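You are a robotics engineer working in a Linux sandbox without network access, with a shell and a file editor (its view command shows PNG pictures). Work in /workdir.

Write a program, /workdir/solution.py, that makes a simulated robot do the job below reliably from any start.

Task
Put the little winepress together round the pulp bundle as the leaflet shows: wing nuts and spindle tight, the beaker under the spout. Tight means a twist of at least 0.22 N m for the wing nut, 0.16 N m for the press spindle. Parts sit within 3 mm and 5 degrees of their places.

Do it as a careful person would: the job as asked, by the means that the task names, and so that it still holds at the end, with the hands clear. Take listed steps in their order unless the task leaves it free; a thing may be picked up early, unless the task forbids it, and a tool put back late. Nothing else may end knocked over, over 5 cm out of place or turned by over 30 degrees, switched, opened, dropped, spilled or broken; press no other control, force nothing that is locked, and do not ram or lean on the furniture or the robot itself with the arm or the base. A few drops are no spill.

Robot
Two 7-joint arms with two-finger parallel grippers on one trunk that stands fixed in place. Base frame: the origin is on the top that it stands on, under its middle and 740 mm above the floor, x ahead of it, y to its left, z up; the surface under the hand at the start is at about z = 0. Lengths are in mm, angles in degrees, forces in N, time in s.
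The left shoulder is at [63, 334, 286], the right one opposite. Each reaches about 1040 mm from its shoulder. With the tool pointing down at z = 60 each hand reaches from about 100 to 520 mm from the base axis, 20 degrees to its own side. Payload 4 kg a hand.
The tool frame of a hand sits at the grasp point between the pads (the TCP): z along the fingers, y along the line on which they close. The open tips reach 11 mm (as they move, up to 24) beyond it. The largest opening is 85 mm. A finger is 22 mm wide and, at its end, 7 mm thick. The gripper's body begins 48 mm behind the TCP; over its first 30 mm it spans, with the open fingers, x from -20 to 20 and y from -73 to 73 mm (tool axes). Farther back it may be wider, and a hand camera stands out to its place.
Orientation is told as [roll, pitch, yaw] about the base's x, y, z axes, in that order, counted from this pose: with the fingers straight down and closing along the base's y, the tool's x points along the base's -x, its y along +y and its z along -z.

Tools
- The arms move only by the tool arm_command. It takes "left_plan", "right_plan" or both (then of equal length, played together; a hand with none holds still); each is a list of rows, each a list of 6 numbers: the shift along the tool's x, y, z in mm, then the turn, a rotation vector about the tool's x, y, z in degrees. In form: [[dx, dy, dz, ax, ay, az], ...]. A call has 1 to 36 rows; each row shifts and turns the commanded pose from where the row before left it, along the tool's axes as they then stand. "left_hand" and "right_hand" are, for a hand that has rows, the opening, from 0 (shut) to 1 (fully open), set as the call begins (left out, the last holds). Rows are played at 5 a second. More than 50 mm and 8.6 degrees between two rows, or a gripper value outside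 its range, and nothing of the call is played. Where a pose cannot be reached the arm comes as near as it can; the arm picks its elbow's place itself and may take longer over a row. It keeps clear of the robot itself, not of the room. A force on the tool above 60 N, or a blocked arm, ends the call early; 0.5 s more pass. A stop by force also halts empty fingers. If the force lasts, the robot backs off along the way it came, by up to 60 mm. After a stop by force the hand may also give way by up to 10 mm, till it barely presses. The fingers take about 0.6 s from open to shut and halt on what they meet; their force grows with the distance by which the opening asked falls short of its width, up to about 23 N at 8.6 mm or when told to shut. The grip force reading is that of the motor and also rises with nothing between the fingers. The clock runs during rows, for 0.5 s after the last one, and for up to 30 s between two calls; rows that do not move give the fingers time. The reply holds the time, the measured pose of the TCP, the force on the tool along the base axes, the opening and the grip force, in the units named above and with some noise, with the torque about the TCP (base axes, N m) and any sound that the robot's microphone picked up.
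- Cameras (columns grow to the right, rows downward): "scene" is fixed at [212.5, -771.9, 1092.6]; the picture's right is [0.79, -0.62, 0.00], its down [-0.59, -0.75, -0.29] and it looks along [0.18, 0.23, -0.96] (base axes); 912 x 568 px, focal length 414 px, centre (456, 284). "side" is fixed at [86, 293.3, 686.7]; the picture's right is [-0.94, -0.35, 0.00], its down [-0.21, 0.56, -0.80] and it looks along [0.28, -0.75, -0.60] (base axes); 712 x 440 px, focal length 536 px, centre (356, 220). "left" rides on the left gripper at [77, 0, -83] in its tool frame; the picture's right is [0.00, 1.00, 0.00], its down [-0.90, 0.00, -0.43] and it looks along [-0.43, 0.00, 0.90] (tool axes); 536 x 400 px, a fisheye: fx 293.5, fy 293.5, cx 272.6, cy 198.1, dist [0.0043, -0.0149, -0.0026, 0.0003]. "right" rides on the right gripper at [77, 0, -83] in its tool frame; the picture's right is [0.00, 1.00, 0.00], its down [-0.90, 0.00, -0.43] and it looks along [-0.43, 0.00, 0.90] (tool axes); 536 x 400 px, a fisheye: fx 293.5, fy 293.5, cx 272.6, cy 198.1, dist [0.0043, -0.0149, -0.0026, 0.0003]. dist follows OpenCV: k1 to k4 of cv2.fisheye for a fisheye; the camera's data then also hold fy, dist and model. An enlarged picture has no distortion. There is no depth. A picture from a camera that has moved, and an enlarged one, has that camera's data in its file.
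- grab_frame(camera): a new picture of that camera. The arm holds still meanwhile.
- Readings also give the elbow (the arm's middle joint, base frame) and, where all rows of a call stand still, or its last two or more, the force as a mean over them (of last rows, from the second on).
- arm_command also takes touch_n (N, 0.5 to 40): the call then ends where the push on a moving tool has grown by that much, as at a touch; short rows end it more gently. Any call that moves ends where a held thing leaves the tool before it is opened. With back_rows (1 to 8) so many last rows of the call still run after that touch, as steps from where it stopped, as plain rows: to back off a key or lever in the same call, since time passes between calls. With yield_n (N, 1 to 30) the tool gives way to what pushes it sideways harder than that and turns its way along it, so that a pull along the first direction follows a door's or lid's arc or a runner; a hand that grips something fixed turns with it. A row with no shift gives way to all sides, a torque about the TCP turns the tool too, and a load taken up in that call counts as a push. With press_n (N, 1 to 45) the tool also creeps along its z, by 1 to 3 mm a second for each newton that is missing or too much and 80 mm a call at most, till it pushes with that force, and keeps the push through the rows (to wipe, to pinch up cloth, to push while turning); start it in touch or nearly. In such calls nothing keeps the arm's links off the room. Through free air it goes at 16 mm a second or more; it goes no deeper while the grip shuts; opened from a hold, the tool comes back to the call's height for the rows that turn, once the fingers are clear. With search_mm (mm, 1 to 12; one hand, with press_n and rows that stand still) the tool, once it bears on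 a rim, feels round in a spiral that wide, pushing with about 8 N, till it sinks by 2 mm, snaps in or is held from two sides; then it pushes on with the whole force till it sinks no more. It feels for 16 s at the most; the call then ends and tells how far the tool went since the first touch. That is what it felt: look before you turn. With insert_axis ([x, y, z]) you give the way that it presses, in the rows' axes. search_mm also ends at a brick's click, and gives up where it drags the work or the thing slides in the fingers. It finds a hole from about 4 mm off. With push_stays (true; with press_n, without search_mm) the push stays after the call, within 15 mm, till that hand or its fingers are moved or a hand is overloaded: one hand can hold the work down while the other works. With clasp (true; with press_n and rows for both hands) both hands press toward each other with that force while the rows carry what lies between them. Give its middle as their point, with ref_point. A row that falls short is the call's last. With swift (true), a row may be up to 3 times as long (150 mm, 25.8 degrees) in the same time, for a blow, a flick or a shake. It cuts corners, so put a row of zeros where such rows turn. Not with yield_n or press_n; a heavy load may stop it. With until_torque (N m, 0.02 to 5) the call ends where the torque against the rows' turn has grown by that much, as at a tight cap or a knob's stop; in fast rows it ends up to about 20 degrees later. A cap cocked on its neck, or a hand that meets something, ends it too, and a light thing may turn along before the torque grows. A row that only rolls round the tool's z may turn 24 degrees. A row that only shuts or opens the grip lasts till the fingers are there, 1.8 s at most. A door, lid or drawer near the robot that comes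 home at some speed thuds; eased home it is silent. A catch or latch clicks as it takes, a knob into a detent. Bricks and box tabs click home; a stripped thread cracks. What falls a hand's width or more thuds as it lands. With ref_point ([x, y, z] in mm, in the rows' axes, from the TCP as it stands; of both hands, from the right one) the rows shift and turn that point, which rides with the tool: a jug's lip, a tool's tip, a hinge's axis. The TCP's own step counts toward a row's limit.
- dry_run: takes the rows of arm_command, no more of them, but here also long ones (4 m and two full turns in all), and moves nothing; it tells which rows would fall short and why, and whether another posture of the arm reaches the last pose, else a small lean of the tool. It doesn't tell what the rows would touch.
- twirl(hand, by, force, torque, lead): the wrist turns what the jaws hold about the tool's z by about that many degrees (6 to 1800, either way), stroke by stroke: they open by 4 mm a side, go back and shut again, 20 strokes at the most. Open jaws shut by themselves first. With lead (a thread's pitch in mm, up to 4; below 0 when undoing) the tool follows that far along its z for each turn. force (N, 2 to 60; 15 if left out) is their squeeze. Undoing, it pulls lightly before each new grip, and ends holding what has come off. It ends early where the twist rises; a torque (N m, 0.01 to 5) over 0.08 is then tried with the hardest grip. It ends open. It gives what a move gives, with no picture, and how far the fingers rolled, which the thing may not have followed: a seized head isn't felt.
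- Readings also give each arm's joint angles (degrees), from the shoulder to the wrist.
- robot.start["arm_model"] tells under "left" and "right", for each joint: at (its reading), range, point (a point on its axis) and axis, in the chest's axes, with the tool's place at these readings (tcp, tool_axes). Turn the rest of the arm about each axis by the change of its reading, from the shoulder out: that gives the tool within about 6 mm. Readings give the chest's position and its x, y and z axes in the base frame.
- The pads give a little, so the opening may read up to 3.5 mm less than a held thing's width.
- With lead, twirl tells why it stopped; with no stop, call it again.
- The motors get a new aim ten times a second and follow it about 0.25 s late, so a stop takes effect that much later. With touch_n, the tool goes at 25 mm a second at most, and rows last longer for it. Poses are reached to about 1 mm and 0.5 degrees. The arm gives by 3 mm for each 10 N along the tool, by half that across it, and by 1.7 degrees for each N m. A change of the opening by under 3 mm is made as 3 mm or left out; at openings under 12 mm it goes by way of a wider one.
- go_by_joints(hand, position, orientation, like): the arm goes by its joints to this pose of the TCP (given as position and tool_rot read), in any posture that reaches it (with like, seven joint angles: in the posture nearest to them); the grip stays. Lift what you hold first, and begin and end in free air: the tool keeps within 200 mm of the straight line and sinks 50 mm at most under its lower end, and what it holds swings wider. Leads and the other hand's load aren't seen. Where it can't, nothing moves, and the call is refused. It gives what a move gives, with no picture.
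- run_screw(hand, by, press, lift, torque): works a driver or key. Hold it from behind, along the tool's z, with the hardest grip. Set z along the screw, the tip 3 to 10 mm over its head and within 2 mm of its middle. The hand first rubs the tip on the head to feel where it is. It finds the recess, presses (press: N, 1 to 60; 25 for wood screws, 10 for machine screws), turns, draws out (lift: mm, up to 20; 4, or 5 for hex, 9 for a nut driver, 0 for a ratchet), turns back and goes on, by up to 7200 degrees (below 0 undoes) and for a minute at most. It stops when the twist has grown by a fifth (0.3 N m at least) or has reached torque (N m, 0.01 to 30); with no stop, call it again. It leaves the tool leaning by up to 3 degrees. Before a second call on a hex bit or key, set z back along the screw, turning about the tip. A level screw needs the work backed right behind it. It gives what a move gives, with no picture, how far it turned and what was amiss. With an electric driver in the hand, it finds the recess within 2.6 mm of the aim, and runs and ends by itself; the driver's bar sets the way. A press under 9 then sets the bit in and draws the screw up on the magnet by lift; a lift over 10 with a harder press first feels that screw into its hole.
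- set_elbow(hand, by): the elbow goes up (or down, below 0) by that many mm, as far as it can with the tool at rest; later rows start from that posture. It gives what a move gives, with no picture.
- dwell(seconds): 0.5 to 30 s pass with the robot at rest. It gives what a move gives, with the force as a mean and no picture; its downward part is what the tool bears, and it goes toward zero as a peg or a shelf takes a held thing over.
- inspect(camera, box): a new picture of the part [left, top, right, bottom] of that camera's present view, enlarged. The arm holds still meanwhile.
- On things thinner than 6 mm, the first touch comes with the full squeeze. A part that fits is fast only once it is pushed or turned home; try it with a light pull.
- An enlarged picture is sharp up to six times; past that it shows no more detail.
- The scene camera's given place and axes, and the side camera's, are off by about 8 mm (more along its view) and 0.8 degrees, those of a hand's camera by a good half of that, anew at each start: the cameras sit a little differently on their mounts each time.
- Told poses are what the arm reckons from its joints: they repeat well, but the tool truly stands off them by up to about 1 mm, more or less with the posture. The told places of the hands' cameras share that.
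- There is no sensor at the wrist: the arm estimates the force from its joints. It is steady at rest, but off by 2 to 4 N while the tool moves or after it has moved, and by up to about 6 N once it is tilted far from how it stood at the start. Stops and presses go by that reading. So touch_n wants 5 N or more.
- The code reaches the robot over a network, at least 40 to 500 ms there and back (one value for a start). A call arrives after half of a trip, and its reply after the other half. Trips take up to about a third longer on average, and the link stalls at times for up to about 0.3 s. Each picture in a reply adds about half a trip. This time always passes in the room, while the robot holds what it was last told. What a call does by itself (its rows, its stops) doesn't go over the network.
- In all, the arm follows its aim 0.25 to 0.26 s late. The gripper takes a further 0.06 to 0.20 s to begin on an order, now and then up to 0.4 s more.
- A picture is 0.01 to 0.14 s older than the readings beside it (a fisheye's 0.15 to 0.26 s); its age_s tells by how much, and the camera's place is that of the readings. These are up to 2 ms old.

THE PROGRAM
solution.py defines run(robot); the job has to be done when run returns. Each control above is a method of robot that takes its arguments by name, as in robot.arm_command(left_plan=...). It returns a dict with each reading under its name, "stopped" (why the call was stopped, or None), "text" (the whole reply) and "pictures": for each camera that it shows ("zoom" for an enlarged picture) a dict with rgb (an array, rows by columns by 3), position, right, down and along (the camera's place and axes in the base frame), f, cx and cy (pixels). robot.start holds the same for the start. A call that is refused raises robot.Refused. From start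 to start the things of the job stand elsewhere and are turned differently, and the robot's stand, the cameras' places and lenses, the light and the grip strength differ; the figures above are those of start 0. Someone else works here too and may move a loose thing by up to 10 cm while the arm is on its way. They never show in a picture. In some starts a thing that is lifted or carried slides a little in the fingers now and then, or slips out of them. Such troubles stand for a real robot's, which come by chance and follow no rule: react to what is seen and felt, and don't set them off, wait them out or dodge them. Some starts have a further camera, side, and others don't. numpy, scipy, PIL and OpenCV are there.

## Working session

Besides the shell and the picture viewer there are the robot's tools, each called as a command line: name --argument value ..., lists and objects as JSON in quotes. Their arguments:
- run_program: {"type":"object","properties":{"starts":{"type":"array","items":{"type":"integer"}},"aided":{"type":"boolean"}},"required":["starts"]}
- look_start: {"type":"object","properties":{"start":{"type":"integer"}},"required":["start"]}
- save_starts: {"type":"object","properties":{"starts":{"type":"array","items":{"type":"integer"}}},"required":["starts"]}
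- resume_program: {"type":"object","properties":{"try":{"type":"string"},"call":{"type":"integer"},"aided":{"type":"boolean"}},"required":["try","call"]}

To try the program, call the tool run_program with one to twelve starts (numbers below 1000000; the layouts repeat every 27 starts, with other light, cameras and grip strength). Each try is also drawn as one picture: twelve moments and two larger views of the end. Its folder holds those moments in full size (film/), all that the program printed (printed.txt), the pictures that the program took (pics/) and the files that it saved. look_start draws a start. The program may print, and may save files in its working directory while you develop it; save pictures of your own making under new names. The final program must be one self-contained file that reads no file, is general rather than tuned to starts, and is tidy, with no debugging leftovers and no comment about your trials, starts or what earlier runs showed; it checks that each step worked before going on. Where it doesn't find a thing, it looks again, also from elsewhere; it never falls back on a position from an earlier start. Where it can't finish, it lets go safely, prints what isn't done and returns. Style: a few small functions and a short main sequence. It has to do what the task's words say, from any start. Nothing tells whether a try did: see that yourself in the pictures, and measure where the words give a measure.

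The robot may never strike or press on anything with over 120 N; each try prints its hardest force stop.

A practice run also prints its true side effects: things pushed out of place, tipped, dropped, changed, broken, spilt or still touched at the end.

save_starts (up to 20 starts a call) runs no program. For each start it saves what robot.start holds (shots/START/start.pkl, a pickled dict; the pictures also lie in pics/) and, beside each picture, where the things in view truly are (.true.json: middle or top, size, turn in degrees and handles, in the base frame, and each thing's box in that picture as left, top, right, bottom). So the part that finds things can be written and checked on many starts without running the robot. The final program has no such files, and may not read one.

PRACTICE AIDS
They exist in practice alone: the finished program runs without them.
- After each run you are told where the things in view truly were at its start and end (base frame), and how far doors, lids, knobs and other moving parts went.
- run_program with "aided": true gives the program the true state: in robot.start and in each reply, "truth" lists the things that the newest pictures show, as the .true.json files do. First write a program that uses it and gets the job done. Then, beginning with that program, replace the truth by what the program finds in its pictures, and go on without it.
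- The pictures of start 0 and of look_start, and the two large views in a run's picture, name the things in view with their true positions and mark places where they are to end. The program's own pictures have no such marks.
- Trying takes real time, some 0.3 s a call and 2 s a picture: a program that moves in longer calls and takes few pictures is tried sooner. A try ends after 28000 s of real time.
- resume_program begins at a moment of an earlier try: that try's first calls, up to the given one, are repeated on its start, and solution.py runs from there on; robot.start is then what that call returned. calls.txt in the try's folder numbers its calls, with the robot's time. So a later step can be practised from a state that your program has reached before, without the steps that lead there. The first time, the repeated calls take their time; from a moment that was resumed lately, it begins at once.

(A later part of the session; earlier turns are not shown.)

View /workdir/my/m.png

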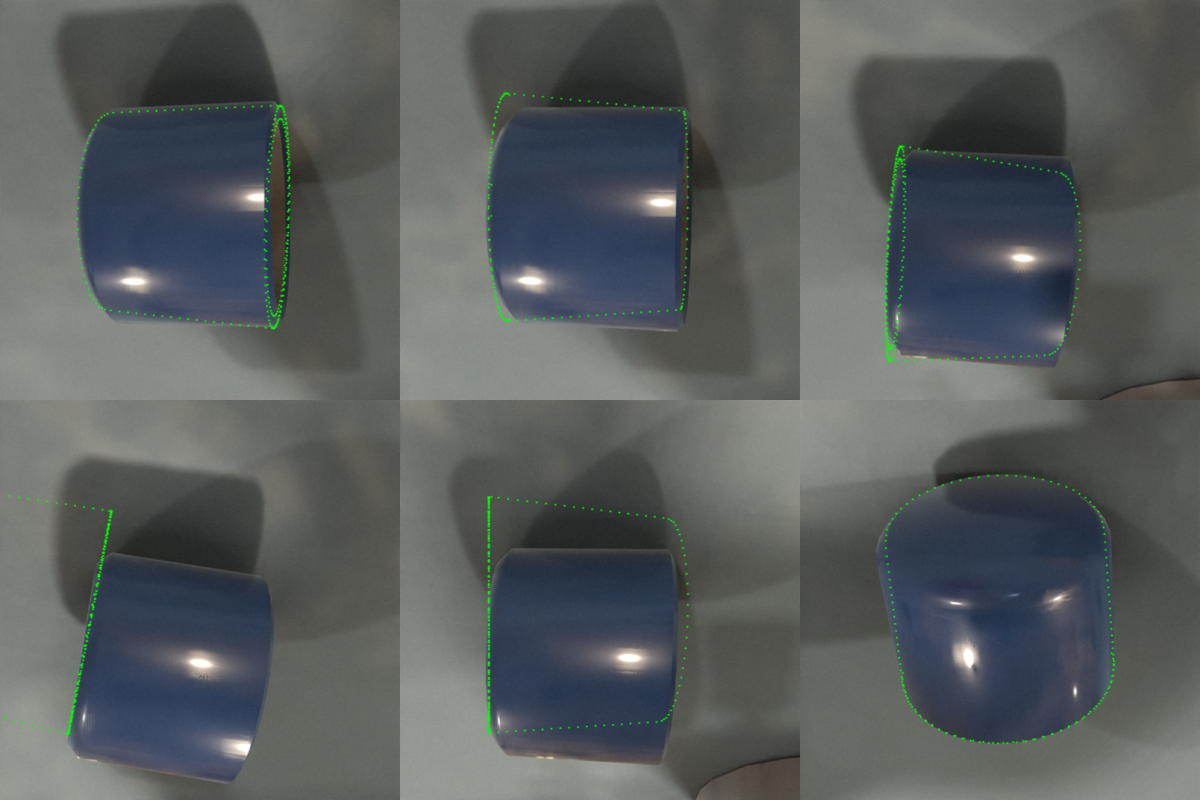

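```bash
cd /workdir && cat src/10_geometry.py src/20_shapes.py
```

```text
"""Put the little winepress together with the right arm, guided by its hand camera.

Parts are found by matching their edges to pictures. Poses are 4 x 4 matrices; lengths are
in mm and angles in degrees. A part's origin is the middle of its underside.
"""
from collections import namedtuple
from contextlib import suppress
from functools import lru_cache, partial
from itertools import product
from operator import itemgetter

import cv2
import numpy as np
from scipy.optimize import least_squares
from scipy.spatial import ConvexHull
from scipy.spatial.transform import Rotation

norm = np.linalg.norm
inv = np.linalg.inv


class Failed(Exception):
    """A step did not work; the message says what went wrong."""


# ---------------------------------------------------------------- geometry

def pose(x=0, y=0, z=0, yaw=0, pitch=0, roll=0):
    T = np.eye(4)
    T[:3, :3] = Rotation.from_euler('xyz', [roll, pitch, yaw], degrees=True).as_matrix()
    T[:3, 3] = x, y, z
    return T


def step(rows):
    """The poses that rows of a shift and a rotation vector stand for."""
    rows = np.asarray(rows, float)
    T = np.zeros(rows.shape[:-1] + (4, 4))
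    turns = Rotation.from_rotvec(np.radians(rows[..., 3:]).reshape(-1, 3)).as_matrix()
    T[..., :3, :3] = turns.reshape(rows.shape[:-1] + (3, 3))
    T[..., :3, 3], T[..., 3, 3] = rows[..., :3], 1
    return T


def gap(A, B):
    """The shift and the rotation vector that lead from A to B, in the axes of A."""
    D = inv(A) @ B
    turn = Rotation.from_matrix(D[..., :3, :3]).as_rotvec()
    return np.concatenate([D[..., :3, 3], np.degrees(turn)], -1)


def placed(T, points):
    return points @ np.swapaxes(T[..., :3, :3], -1, -2) + T[..., None, :3, 3]


def raised(T, by):
    return pose(z=by) @ T


def spun(X, by):
    return np.array([X @ pose(yaw=yaw) for yaw in range(0, 360, by)])


def bearing(v):
    return np.degrees(np.arctan2(v[..., 1], v[..., 0]))


def tilt(T):
    return np.degrees(np.arccos(np.clip(T[..., 2, 2], -1, 1)))


DOWN = pose(pitch=180)


# ---------------------------------------------------------------- shapes

def circle(r, z, x=0, y=0, start=0, end=360, corners=48):
    a = np.radians(np.linspace(start, end, corners + 1))
    return np.column_stack([x + r * np.cos(a), y + r * np.sin(a), np.full_like(a, z)])


def rod(r, z0, z1, x=0, y=0):
    return np.vstack([circle(r, z, x, y, corners=int(np.clip(r, 16, 32)))[1:] for z in (z0, z1)])


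def box(xs, ys, zs):
    return np.array(list(product(xs, ys, zs)), float)


def wall(r0, r1, z0, z1):
    """A ring, as convex pieces."""
    return [np.vstack([circle(r, z, 0, 0, a, a + 30, 2) for r in (r0, r1) for z in (z0, z1)])
            for a in range(0, 360, 30)]


def dots(line, spacing, least=1):
    """Points spread along a line, each followed by the line's direction there."""
    line = np.asarray(line, float)
    pieces = np.diff(line, axis=0)
    lengths = norm(pieces, axis=1)
    ends = np.cumsum(lengths)
    count = max(least, round(ends[-1] / spacing))
    along = (np.arange(count) + 0.5) / count * ends[-1]
    i = np.searchsorted(ends, along)
    ways = pieces[i] / lengths[i, None]
    return np.hstack([line[i + 1] - ways * (ends[i] - along)[:, None], ways])


def creases(solid, *density):
    """Dots on the edges of a convex solid, each followed by the two planes that meet there."""
    hull = ConvexHull(solid)
    planes = hull.equations
    return np.array([[*dot, *planes[i], *planes[j]]
                     for i, near in enumerate(hull.neighbors) for k, j in enumerate(near)
                     if j > i and planes[i, :3] @ planes[j, :3] < 0.9999
                     for dot in dots(solid[np.delete(hull.simplices[i], k)], *density)])


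class Shape:
    """Convex solids whose outlines show, further lines that show, and solids that only add bulk."""

    def __init__(self, outlined, lines=(), bulk=(), spacing=3, least=1):
        self.solids = [*outlined, *bulk]
        self.creases = np.vstack([np.zeros((0, 14))] + [creases(solid, spacing, least) for solid in outlined])
        self.marks = np.vstack([np.zeros((0, 6))] + [dots(line, spacing, least) for line in lines])
        skin = np.vstack(self.solids + [creases(solid, 12)[:, :3] for solid in self.solids])
        self.skin = skin[np.unique(np.round(skin / 5), axis=0, return_index=True)[1]]
        faces = [np.unique(ConvexHull(solid).equations.round(3), axis=0) for solid in self.solids]
        self.faces = np.array([np.resize(f, (max(map(len, faces)), 4)) for f in faces])

    def outline(self, eye):
        """The points at which an eye may see an edge, and the edges' directions."""
        facing = self.creases[:, 6:].reshape(-1, 2, 4) @ [*eye, 1] > 0
        edges = np.vstack([self.marks, self.creases[facing[:, 0] != facing[:, 1], :6]])
        return edges[:, :3], edges[:, 3:]

    def hides(self, points, eye, grown):
        """Which points are behind this shape as seen from eye, if it is grown by so much."""
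        normals, offsets = self.faces[..., :3], self.faces[..., 3] - grown
        a, b = np.tensordot(points, normals, (1, 2)) + offsets, normals @ eye + offsets
        t = a / (a - b + 1e-9)
        enter, leave = np.where(a > 0, t, 0).max(2), np.where(b > 0, t, 1).min(2)
        return ((enter < leave) & ~((a > 0) & (b > 0)).any(2) & (b > 0).any(1)).any(1)


class Group:
    """Shapes that move as one, each with its pose in their common frame."""

    def __init__(self, members):
        self.members = members

    def outline(self, eye):
        pieces = [(X, *shape.outline(placed(inv(X), eye[None])[0])) for shape, X in self.members]
        return (np.vstack([placed(X, points) for X, points, _ in pieces]),
                np.vstack([ways @ X[:3, :3].T for X, _, ways in pieces]))

    def hides(self, points, eye, grown):
        return np.any([shape.hides(placed(inv(X), points), placed(inv(X), eye[None])[0], grown)
                       for shape, X in self.members], axis=0)


def finger_reach(width):
    """How far the fingertips stand out beyond the TCP."""
    return 24.3 - 57 * (1 - np.cos(np.arcsin(width / 114 - 0.099)))


@lru_cache(None)
def gripper(width):
    tip, y = finger_reach(width), width / 2
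    solids = [box((-20, 20), (-45, 45), (-106, -50)), box((-56, 0), (-19, 19), (-127, -83)),
              box((0, 78), (-45, 45), (-180, -140)), rod(44, -310, -104),
              np.vstack([box((89, 101), (-15, 15), (-90, -122)), box((30, 80), (-15, 15), (-104, -122))])]
    for s in (-1, 1):
        solids += [np.vstack([box((-11, 11), (s * y, s * (y + 7)), (tip,)),
                              box((-11, 11), (s * y, s * (y + 14)), (tip - 14, tip - 38))]),
                   np.vstack([box((-17, 17), (s * y, s * (y + 26)), (tip - 40,)),
                              box((-19, 19), (s * 5, s * (64 + width / 9)), (-60, -90))])]
    return Shape([], bulk=solids)


def finger_faces(width):
    """The sides of the fingers that face the hand camera."""
    corners = box((11,), width / 2 + np.array([1.1, 6.1]), finger_reach(width) - np.array([3.8, 37.5]))[[0, 1, 3, 2, 0]]
    return Shape([], [corners, corners * (1, -1, 1)], [box((-20, 20), (-45, 45), (-106, -50))], 1)


def press_shape():
    posts = [rod(*sizes, x) for x in (-125, 125) for sizes in ((8, 46, 172), (4, 172, 202))]
    bulk = [rod(91.8, 50, 70), rod(72, 70, 76), box((-34, 34), (-147, -70), (0, 4)),
            box((-30, 30), (-88, -70), (4, 50)), box((-11, 11), (-108, -88), (53, 66)),
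            box((-139, 139), (-17, 17), (18, 46))] + [box((x, x + 24), (-95, 95), (0, 34)) for x in (-137, 113)]
    lines = [circle(r, 70, start=-80, end=260) for r in (87.7, 91.8)]
    lines += [circle(r, 4, 0, -116, 150, 390) for r in (24.5, 27.8)]
    lines += [[(-34, -105, 4), (-34, -147, 4), (34, -147, 4), (34, -105, 4)]]
    for slot, (y, z, half) in product(SLOTS, ((-4.7, 18.3, 16), (4.6, 18.3, 16), (11.1, 20.6, 23))):
        lines.append(placed(slot, box((-half, half), (y,), (z,))))
    return Shape(posts, lines, bulk, 6)


def stave_shape():
    def octagon(x, y, corner, z):
        half = np.array([(x - corner, -y, z), (x, corner - y, z), (x, y - corner, z), (x - corner, y, z)])
        return half, half * (-1, 1, 1)

    top = octagon(15.4, 3.1, 1.9, 94)
    solid = np.vstack([*octagon(15.4, 3.1, 1.9, 0), *octagon(17.4, 4.5, 2.2, 2.1), *octagon(17.4, 4.5, 2.2, 91.9), *top])
    return Shape([solid], top * 4, spacing=2.5, least=4)  # only the ends show a swing in its plane


def beam_shape():
    holes = [circle(r, 18, x) for r, x in ((7.6, 0), (14.5, 0), (4.5, -125), (4.5, 125))]
    corners = box((-141, 141), (-16.8, 16.8), (0, 18))
    return Shape([corners], [corners[[1, 3, 7, 5, 1]]] + holes * 5)  # only the holes show a shift along it


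def nut_shape():
    corners = (9, 3), (18.8, 5.5), (22.8, 14.5), (20.8, 22.5), (14.2, 22.7), (9, 13)
    wings = [np.array([(s * x, y, z) for x, z in corners for y in (-2.3, 2.3)]) for s in (-1, 1)]
    return Shape([rod(9.55, 0, 13), *wings], [circle(4.3, 0), circle(4.3, 13), circle(9.55, 13)], spacing=1.5)


def spindle_shape():
    bar = np.vstack([box((-x, x), (-y, y), (60.5 - z, 60.5 + z))
                     for x, y, z in ((27.6, 3.6, 4.6), (24.2, 6.6, 4.8), (23.5, 3.8, 8), (26.5, 5.6, 6.9))])
    pilot = np.vstack([rod(2.7, 0, 1), rod(5.2, 3.7, 21)])
    shape = Shape([bar, pilot, rod(6.7, 21, 49.5), rod(10.9, 49.5, 67.5)], spacing=1.5)
    tip = shape.creases[shape.creases[:, 2] < 4]
    shape.creases = np.vstack([shape.creases] + [tip] * 4)  # only the tip shows a swing about the handle
    return shape


def leaflet_shape():
    def across(*profile):
        return np.array([(x, y, z) for x, z in profile for y in (-210, 210)])

    slices = [across((x, 0), (x, 1.725 * x), (x + 25, 1.725 * (x + 25)), (x + 25, 0)) for x in range(0, 125, 25)]
    sheet = across((0, 0), (149, 257))[[3, 1, 0, 2]]
    return Shape([], [sheet], slices + [across((125, 0), (125, 216), (149, 257), (240, 0))], 10)


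SLOTS = [pose(yaw=40 * k - 160) @ pose(0, 59.5, 58) for k in range(9)]
STUDS = [pose(x, 0, 197.5) for x in (-125, 125)]
UNDER_SPOUT = pose(0, -116, 4)
PRESS, STAVE, BEAM, NUT, SPINDLE = press_shape(), stave_shape(), beam_shape(), nut_shape(), spindle_shape()
BUNDLE = Shape([np.vstack([rod(49.5, 9.5, 25), rod(47.5, 4, 31.5), rod(40, 0, 1)])], [circle(10.2, 55)] * 3,
               [rod(10.2, 32, 55)])
HOOP = Shape([], [circle(56.2, 19), circle(70.5, 19), circle(70.5, 0)],
             wall(56.2, 70.5, 16, 19) + wall(68, 70.5, 0, 16), 4)
FOLLOWER = Shape([rod(52, 0, 13), rod(20, 13, 42)], [circle(52, 13), circle(13, 45)])
BEAKER = Shape([np.vstack([rod(22.2, 0, 1), rod(24.8, 37, 38)])], [circle(24.8, 38), circle(22, 38)], spacing=2)
BLOCK = Shape([box((-27.7, 27.7), (-27.7, 27.7), (0, 30))], [circle(7.8, 30)])
RACK = Shape([box((-79, 79), (-65, 65), (0, 20))], spacing=5)
LEAFLET = leaflet_shape()
TRUNK = Shape([], bulk=[rod(50, 0, 150), rod(25, 0, 900), rod(55, 0, 330, 60, -330), rod(55, 0, 330, 60, 330)])
```

```bash
cd /workdir && cat src/30_vision.py src/35_parts.py
```

```text
# ---------------------------------------------------------------- pictures

def camera_pose(picture):
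    T = np.eye(4)
    T[:3] = np.column_stack([picture[key] for key in ('right', 'down', 'along', 'position')])
    return T


def to_pixels(lens, points):
    """Where points given in the camera's axes show in its picture."""
    xy, depth = points[..., :2], points[..., 2:]
    if lens.get('model') == 'fisheye':
        r = np.hypot(xy[..., :1], xy[..., 1:]) + 1e-9
        angle = np.minimum(np.arctan2(r, depth), 1.3)
        xy = xy / r * angle * np.polyval([*lens['dist'][::-1], 1], angle ** 2)
    else:
        xy = xy / np.maximum(depth, 1)
    return xy * (lens['f'], lens.get('fy', lens['f'])) + (lens['cx'], lens['cy'])


def sample(image, pixels):
    flat = pixels.reshape(-1, pixels.shape[-2], 2).astype(np.float32)
    values = cv2.remap(image, flat, None, cv2.INTER_LINEAR, borderMode=cv2.BORDER_REPLICATE)
    return values.reshape(pixels.shape[:-1] + image.shape[2:])


def blurred(image, sigma):
    return cv2.GaussianBlur(image, (0, 0), sigma)


def edge_field(image):
    """For each pixel the doubled direction across its edge: a vector of length 1 on a clear one."""
    gx, gy = (cv2.Sobel(blurred(image, 0.7), -1, *d) for d in ((1, 0), (0, 1)))
    energy = (gx ** 2 + gy ** 2).sum(2)
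    scale = cv2.dilate(energy, np.ones((3, 3))) + 0.02 + 4 * np.median(energy)
    return np.dstack([(gx ** 2 - gy ** 2).sum(2), (2 * gx * gy).sum(2)]) / scale[..., None]


def doubled(normals):
    x, y = normals.T
    return np.column_stack([x * x - y * y, 2 * x * y])


class View:
    """A picture of the hand camera."""

    mount = np.eye(4)  # the camera on the tool, as told
    error = np.eye(4)  # how it truly stands off that

    def __init__(self, picture, width, load=()):
        self.lens, self.told = picture, camera_pose(picture)
        self.tool = self.told @ inv(View.mount)
        self.riders = [(gripper(round(width)), self.tool, 1)] + [(shape, self.tool @ X, 3) for shape, X in load]
        self.image = np.log(picture['rgb'].astype(np.float32) + 25)
        self.field = edge_field(self.image)

    @property
    def camera(self):
        return self.told @ View.error

    def pixels(self, X, points):
        return to_pixels(self.lens, placed(inv(self.camera) @ X, points))

    def shows(self, points, things=()):
        """Which points are in the picture, and hidden neither by the gripper nor by things."""
        uv, eye = self.pixels(np.eye(4), points), self.camera[:3, 3]
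        free = ((uv > 4) & (uv < np.array(self.image.shape[1::-1]) - 5)).all(1)
        for shape, X, grown in self.riders + [(*thing, -0.4) for thing in things]:
            free[free] = ~shape.hides(placed(inv(X), points[free]), placed(inv(X), eye[None])[0], grown)
        return free

    def edges(self, shape, X, others):
        """The edge points of a shape at X that show, and the normals of the edges in the picture."""
        points, ways = shape.outline((inv(X) @ self.camera)[:3, 3])
        shown = self.shows(placed(X, points), [(shape, X), *others])
        points, ways = points[shown], ways[shown]
        along = self.pixels(X, points + 0.1 * ways) - self.pixels(X, points)
        return points, along[:, ::-1] * (1, -1) / (norm(along, axis=1, keepdims=True) + 1e-9)

    def offsets(self, uv, normals, reach):
        """How far along their normals the nearest edges lie from uv, and how much each is worth."""
        t = np.arange(-reach - 1.5, reach + 1.6, 0.5)
        at = uv[:, None] + t[:, None] * normals[:, None]
        profile = sum(sample(self.image, at + s * normals[:, None, ::-1] * (1, -1)) for s in (-1.5, 0, 1.5)) / 3
        slope = norm(profile[:, 4:] - profile[:, :-4], axis=2)
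        left, mid, right, t = slope[:, :-2], slope[:, 1:-1], slope[:, 2:], t[3:-3]
        peaks = np.where((mid >= left) & (mid > right), mid, 0)
        best = np.arange(len(uv)), (np.sqrt(peaks) * np.exp(-(t / reach) ** 2)).argmax(1)
        offset = t[best[1]] + 0.25 * ((left - right) / np.minimum(left - 2 * mid + right, -1e-6))[best].clip(-1, 1)
        return offset, peaks[best] ** 2 / (peaks[best] ** 2 + 0.004) / (1 + (3 * offset / reach) ** 2)


def agreement(views, edges, poses, blur=0.7):
    """How well edge points, carried to each of the poses, lie on like edges of the pictures."""
    total = sum((sample(blurred(view.field, blur), view.pixels(poses, points)) * doubled(normals)).sum((-1, -2))
                for view, (points, normals) in zip(views, edges) if len(points))
    return total / max(30, sum(len(points) for points, _ in edges)) + np.zeros(poses.shape[:-2])


def match(shape, X, views, others):
    return float(agreement(views, [view.edges(shape, X, others) for view in views], X))


def clearest(views, points, others):
    """The three views that show the points best."""
    return sorted(views, key=lambda view: norm(view.camera[:3, 3] - points.mean(0)) / 500
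                  - view.shows(points, others).mean())[:3]


def refine(shape, views, others, place, d, spread):
    """Gauss-Newton steps that draw the edges of a shape at place(d) onto those in the pictures."""
    for reach in (4, 3, 2, 2):
        matrix, vector = np.diag(spread ** -2.0), -d / spread ** 2
        poses = place(d + np.vstack([np.zeros(6), 0.05 * np.eye(6)]))
        for view in views:
            points, normals = view.edges(shape, poses[0], others)
            if len(points):
                uv = view.pixels(poses, points)
                offset, weight = view.offsets(uv[0], normals, reach)
                slopes = ((uv[1:] - uv[0]) * normals).sum(2) / 0.05
                matrix += slopes * weight @ slopes.T
                vector += slopes * weight @ offset
        d = d + np.linalg.solve(matrix, vector)
    return d


def fit(shape, X, views, spread, others=(), pivot=None):
    """The pose near X where a shape matches the pictures best, and how well it does (0 to 1).

    spread tells how far off X may be, along and about the axes of pivot (or its own).
    """
    pivot, spread = X if pivot is None else pivot, np.maximum(spread, 0.01)
    random = np.random.default_rng(0)

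    def place(d):
        return pivot @ step(d) @ inv(pivot) @ X

    best = np.zeros((1, 6))
    for share in (1, 0.45, 0.2, 0.1):
        edges = [view.edges(shape, place(best[0]), others) for view in views]
        every = sum(len(points) for points, _ in edges) // 200 + 1
        edges = [(points[::every], normals[::every]) for points, normals in edges]
        view, points = max(zip(views, (points for points, _ in edges)), key=lambda pair: len(pair[1]))
        if len(points) < 4:
            return X, 0
        noise = random.normal(size=(1200, 6)) * spread * share
        scatter = view.pixels(place(best[0] + noise[:50]), points).std(0).mean()
        tries = np.vstack([best, np.resize(best, noise.shape) + noise])
        scores = agreement(views, edges, place(tries), np.clip(scatter / 5, 0.8, 5))
        best = tries[np.argsort(-scores * (1 - 0.008 * ((tries / spread) ** 2).sum(1)))[:30]]
    X = place(refine(shape, views, others, place, best[0], spread))
    return X, match(shape, X, views, others)


def narrowest(fits, good):
    """Of ever wider fits the first that is good; a wider one counts only if it matches clearly better."""
    best = next(fits)
    while best[1] < good and (wider := next(fits, None)):
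        best = wider if wider[1] > 1.2 * best[1] else best
    return best


def calibrate(views, press, close_up, fingers):
    """Find how the camera truly sits, from views of the press and one of the fingers; returns the press's pose."""
    def sighting(shape, X, view, spread):
        X, quality = fit(shape, X, [view], spread)
        log('calibration fit', round(quality, 2), gap(view.tool, X) if shape is fingers else ''); keep(view, shape, X, ())  #dev
        points = view.edges(shape, X, ())[0]
        return [(view, points, view.pixels(X, points))] * (quality > 0.4)

    def misfit(d):
        View.error = step(d[:6])
        errors = [view.pixels(view.tool if view is close_up else press @ step(d[6:]), points) - uv
                  for view, points, uv in seen]
        return np.concatenate([error.ravel() / 8 for error in errors] + [d / (5, 5, 5, .6, .6, .6, 10, 10, .3, .1, .1, 5)])

    press = pose(*press[:2, 3], 0, bearing(press[:3, 0]))
    seen = sum((sighting(PRESS, press, view, (6, 6, 5, 0.7, 0.7, 2)) for view in views), [])
    if len(seen) < 3:
        raise Failed('the pictures do not show the base clearly')
    d = least_squares(misfit, np.zeros(12), loss='soft_l1').x
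    log('calibrated', d.round(2).tolist(), round(abs(misfit(d)[:-12]).mean() * 8, 2))  #dev
    close_up.riders = []
    seen += sighting(fingers, close_up.tool, close_up, (0.7, 1, 0.7, 0, 0, 0))
    d = least_squares(misfit, d, loss='soft_l1').x
    log('calibrated', d.round(2).tolist(), round(abs(misfit(d)[:-12]).mean() * 8, 2))  #dev
    View.error = step(d[:6])
    return press @ step(d[6:])


# ---------------------------------------------------------------- the parts, and finding them

class Kind:
    """A kind of part.

    In a close view its edges match at least as well as match. tint is its hue, saturation and
    brightness against the table, each with its scatter, and spots are points that show it. It looks
    the same after a turn by period (0: by any). rests are the ways in which it can lie, and falls
    further ones after a mishap, give or take slack in mm and degrees; lying it may roll by so much.
    Each pinch is a frame between the pads with its y along their closing, the width there, how far
    the fingertips go below it, and how far they may lean. The weak pinches only serve to set it
    down in another way.
    """

    def __init__(self, name, shape, match, tint, spots, period=0, pinches=(), weak=(), rests=(np.eye(4),),
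                 falls=(), slack=0.4, roll=0):
        self.name, self.shape, self.match, self.tint, self.spots = name, shape, match, np.array(tint), np.array(spots)
        self.period, self.pinches, self.weak = period, list(pinches), list(weak)
        self.middle, self.slack, self.roll = (shape.skin.min(0) + shape.skin.max(0)) / 2, slack, roll
        self.radius = norm(shape.skin - self.middle, axis=1).max()
        self.rests, self.falls = ([pose(*-self.centre(X)[:2]) @ X for X in ways] for ways in (rests, falls))

    def centre(self, X):
        return placed(X, self.middle[None])[0]

    def likeness(self, colours):
        """How much colours (logarithms, against the table) look like this kind: 0 to 1."""
        red, green, blue = np.moveaxis(colours, -1, 0)
        hue = np.degrees(np.arctan2(blue - green, red - green))
        offsets = np.stack([(hue - self.tint[0, 0] + 180) % 360 - 180,
                            np.hypot(red - green, blue - green) - self.tint[1, 0],
                            (red + green + blue) / 3 - self.tint[2, 0]], -1)
        return np.exp(-0.5 * ((offsets / self.tint[:, 1]) ** 2).sum(-1)).astype(np.float32)

    def stances(self, fallen, spacing):
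        """The poses in which such a part can rest with its middle over the origin; its ends lie so far apart."""
        for rest in self.rests + self.falls * fallen:
            period = self.period if tilt(rest) < 45 else 360
            for yaw in np.linspace(0, period, int(np.radians(period) * self.radius / spacing) + 1, endpoint=False):
                yield pose(yaw=yaw) @ rest

    def fit(self, X, views, others, reach, slack=None, turn=None):
        """The pose of such a part that lies within about reach of X, and how well it matches."""
        slack, lies = slack or self.slack, tilt(X) > 45
        turn = turn or (np.degrees(reach / self.radius) if self.period or lies else 0)
        spread = reach, reach, slack, slack, slack + self.roll * lies, turn
        return fit(self.shape, X, views, spread, others, pose(*self.centre(X), bearing(X[:3, 0])))


def all_round(frame, *pinch, by=15, over=180):
    return [(pose(yaw=yaw) @ frame, *pinch) for yaw in range(0, over, by)]


ANY = (0, 1000)
OAK = (-51, 9), (0.44, 0.16), ANY
KINDS = {kind.name: kind for kind in (
    Kind('base', PRESS, 0.2, ((-12, 10), (0.5, 0.2), ANY), circle(89, 70, corners=12), 360),
    Kind('leaflet', LEAFLET, 0.2, ((-47, 20), (0.14, 0.1), (0.05, 0.4)), box((10,), range(-200, 201, 25), (17,)), 360),
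    Kind('rack', RACK, 0.2, OAK, box((-70, -26, 26, 70), (-60, -24, 24, 60), (20,)), 180),
    Kind('block', BLOCK, 0.2, OAK, box((-20, 20), (-20, 20), (30,)), 90),
    Kind('beam', BEAM, 0.38, ((-9, 10), (0.78, 0.25), ANY), box((-135, -90, -40, 40, 90, 135), (-10, 10), (18,)), 180,
         [(pose(z=10), 34, 7, 30)]),
    Kind('hoop', HOOP, 0.35, (ANY, (0.07, 0.15), (0.15, 0.5)), circle(63, 19, corners=12), 0,
         all_round(pose(0, 63, 14), 15, 4, 20, over=360)),
    Kind('follower', FOLLOWER, 0.33, ((-37, 10), (0.41, 0.15), (-0.67, 0.35)), circle(40, 13, corners=12), 0,
         all_round(pose(z=34), 40, 8, 40)),
    Kind('bundle', BUNDLE, 0.18, ((-5, 18), (0.27, 0.12), ANY), circle(32, 32, corners=12), 0,
         all_round(pose(z=47), 20.5, 8, 40), rests=[pose(z=4)], slack=2),
    Kind('stave', STAVE, 0.3, OAK, box((-12, 0, 12), (0,), (10, 47, 84)), 180,
         [(pose(z=84), 9, 10, 45), (pose(z=84, yaw=90), 34, 3.5, 50)],
         [pinch for z in (47, 10) for pinch in ((pose(z=z), 9, 10, 45), (pose(z=z, yaw=90), 34, 3.5, 50))],
         rests=[pose(z=4.5, roll=90)], falls=[pose(z=17.4, pitch=90)], slack=1),
    Kind('beaker', BEAKER, 0.26, ((60, 55), (0.08, 0.1), (-0.42, 0.25)), circle(22, 34, corners=12), 0,
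         all_round(pose(z=30), 48, 6, 45) + all_round(pose(0, 22.7, 32), 5, 6, 45, over=360),
         falls=[pose(z=22.2, roll=86)]),
    Kind('spindle', SPINDLE, 0.23, (ANY, (0.11, 0.12), (-0.95, 0.25)), box((-22, -11, 0, 11, 22), (0,), (60,)), 180,
         [(pose(z=60.5, yaw=90), 56, 8, 50)],
         [(pose(z=37, yaw=90), 13, 7, 45)] + [(pose(x, 0, 60.5, roll=90), 16, 7, 15) for x in (-21, 21)],
         rests=[pose(z=11, roll=90)], falls=[pose(z=68.5, roll=180)], slack=1.5, roll=3),
    Kind('nut', NUT, 0.25, ((-67, 10), (0.65, 0.25), ANY), [(-17, 0, 14), (0, 0, 6), (17, 0, 14)], 180,
         [(pose(z=6.5), 18.8, 4, 10)], [(pose(z=15.5, yaw=90), 46, 9.3, 45), (pose(z=8, roll=90), 16, 6, 15)],
         rests=[pose(z=9.5, roll=90), pose()], slack=1, roll=8),
)}
POCKETS = [pose(x, y, 5) for x in (-52, 0, 52) for y in (-48, 0, 48)]
IN_BLOCK = [pose(z=5, yaw=yaw) for yaw in range(0, 180, 15)]
HOLDERS = {'stave': ('rack', POCKETS), 'spindle': ('block', IN_BLOCK)}


class Part:
    def __init__(self, kind, X):
        self.kind, self.X = kind, X
        self.seat, self.done, self.searches = None, False, 0
        self.homes, self.tried = [], []  # where on the table it was taken from; the grips that were tried on it

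    @property
    def centre(self):
        return self.kind.centre(self.X)

    @property
    def skin(self):
        return placed(self.X, self.kind.shape.skin)


class Chart:
    """The table as seen from straight above, put together from several views."""

    cell = 3
    grid = np.stack(np.meshgrid(np.arange(-90, 750, cell), np.arange(-1030, 362, cell), [0.0]), -1)[:, :, 0]

    def __init__(self, views, things):
        self.views, self.things = views, things
        self.layer = lru_cache(None)(self.draw_layer)
        self.table = np.zeros(3)
        ahead = self.draw_layer(0)[160:-40, 30:-60, 2:]
        ahead = ahead[ahead.min(2) > 3]  # what no view shows is black
        self.table = np.median(ahead[np.ptp(ahead - np.median(ahead, 0), axis=1) < 0.18], 0)
        bare = blurred((np.ptp(self.layer(0)[..., 2:], axis=2) < 0.18).astype(np.float32), 4) > 0.8
        patches = cv2.findContours(bare.astype(np.uint8), cv2.RETR_EXTERNAL, cv2.CHAIN_APPROX_SIMPLE)[0]
        self.top = cv2.fillConvexPoly(np.zeros(bare.shape), cv2.convexHull(max(patches, key=cv2.contourArea)), 1)

    def draw_layer(self, z):
        """The edge field and the colours in the plane at height z."""
        total, weight = 0, 0
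        coarse = self.grid[2::4, 2::4] + (0, 0, z)
        for view in self.views:
            image = sample(blurred(view.image, 0.6), view.pixels(pose(z=z), self.grid)) - self.table.astype(np.float32)
            seen = view.shows(coarse.reshape(-1, 3), self.things).reshape(coarse.shape[:2])
            seen = seen * (400 / norm(coarse - view.camera[:3, 3], axis=2)) ** 4
            seen = cv2.resize(cv2.erode(seen, np.ones((2, 2))), image.shape[1::-1])[..., None]
            total, weight = total + np.dstack([edge_field(image), image]) * seen, weight + seen
        return (total / (weight + 1e-3)).astype(np.float32)

    def likeness(self, kind, X):
        """How well the colours at a pose suit a kind of part."""
        colours = [sample(self.layer(6 * round(p[2] / 6)), (p[None, :2] - self.grid[0, 0, :2]) / self.cell)[0, 2:]
                   for p in placed(X, kind.spots)]
        return kind.likeness(np.array(colours)).mean()

    def matches(self, kind, room, fallen):
        """The free places at which the chart looks most like a part of that kind."""
        def at(maps, point):
            x, y = np.round(point[:2] / self.cell).astype(int)
            return np.roll(maps(6 * round(point[2] / 6)), (-y, -x), (0, 1))

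        tints = lru_cache(None)(lambda z: kind.likeness(self.layer(z)[..., 2:]))
        edges = lru_cache(None)(lambda z: blurred(self.layer(z)[..., :2], 0.7))
        stances, scores = list(kind.stances(fallen, 6)), []
        for X in stances:
            points, ways = kind.shape.outline(placed(inv(X), np.array([[0, 0, 600]]))[0])
            points, ways = placed(X, points), ways @ X[:3, :3].T
            use = np.flatnonzero((abs(ways[:, 2]) < 0.5) & (points[:, 2] < 105))
            use = use[::len(use) // 40 + 1]
            outline = sum(at(edges, p) @ d for p, d in zip(points[use], -doubled(ways[use, :2]).astype(np.float32)))
            scores.append(outline / len(use) * sum(at(tints, p) for p in placed(X, kind.spots)) / len(kind.spots))
        best, which, found = np.max(scores, 0) * self.top * (room.height(self.grid) < 10), np.argmax(scores, 0), []
        for _ in range(8 if fallen else 4):
            cell = np.unravel_index(best.argmax(), best.shape)
            found.append(pose(*self.grid[cell]) @ stances[which[cell]])
            cv2.circle(best, (int(cell[1]), int(cell[0])), 60 if kind.radius > 200 else 6, 0, -1)
        return found
```

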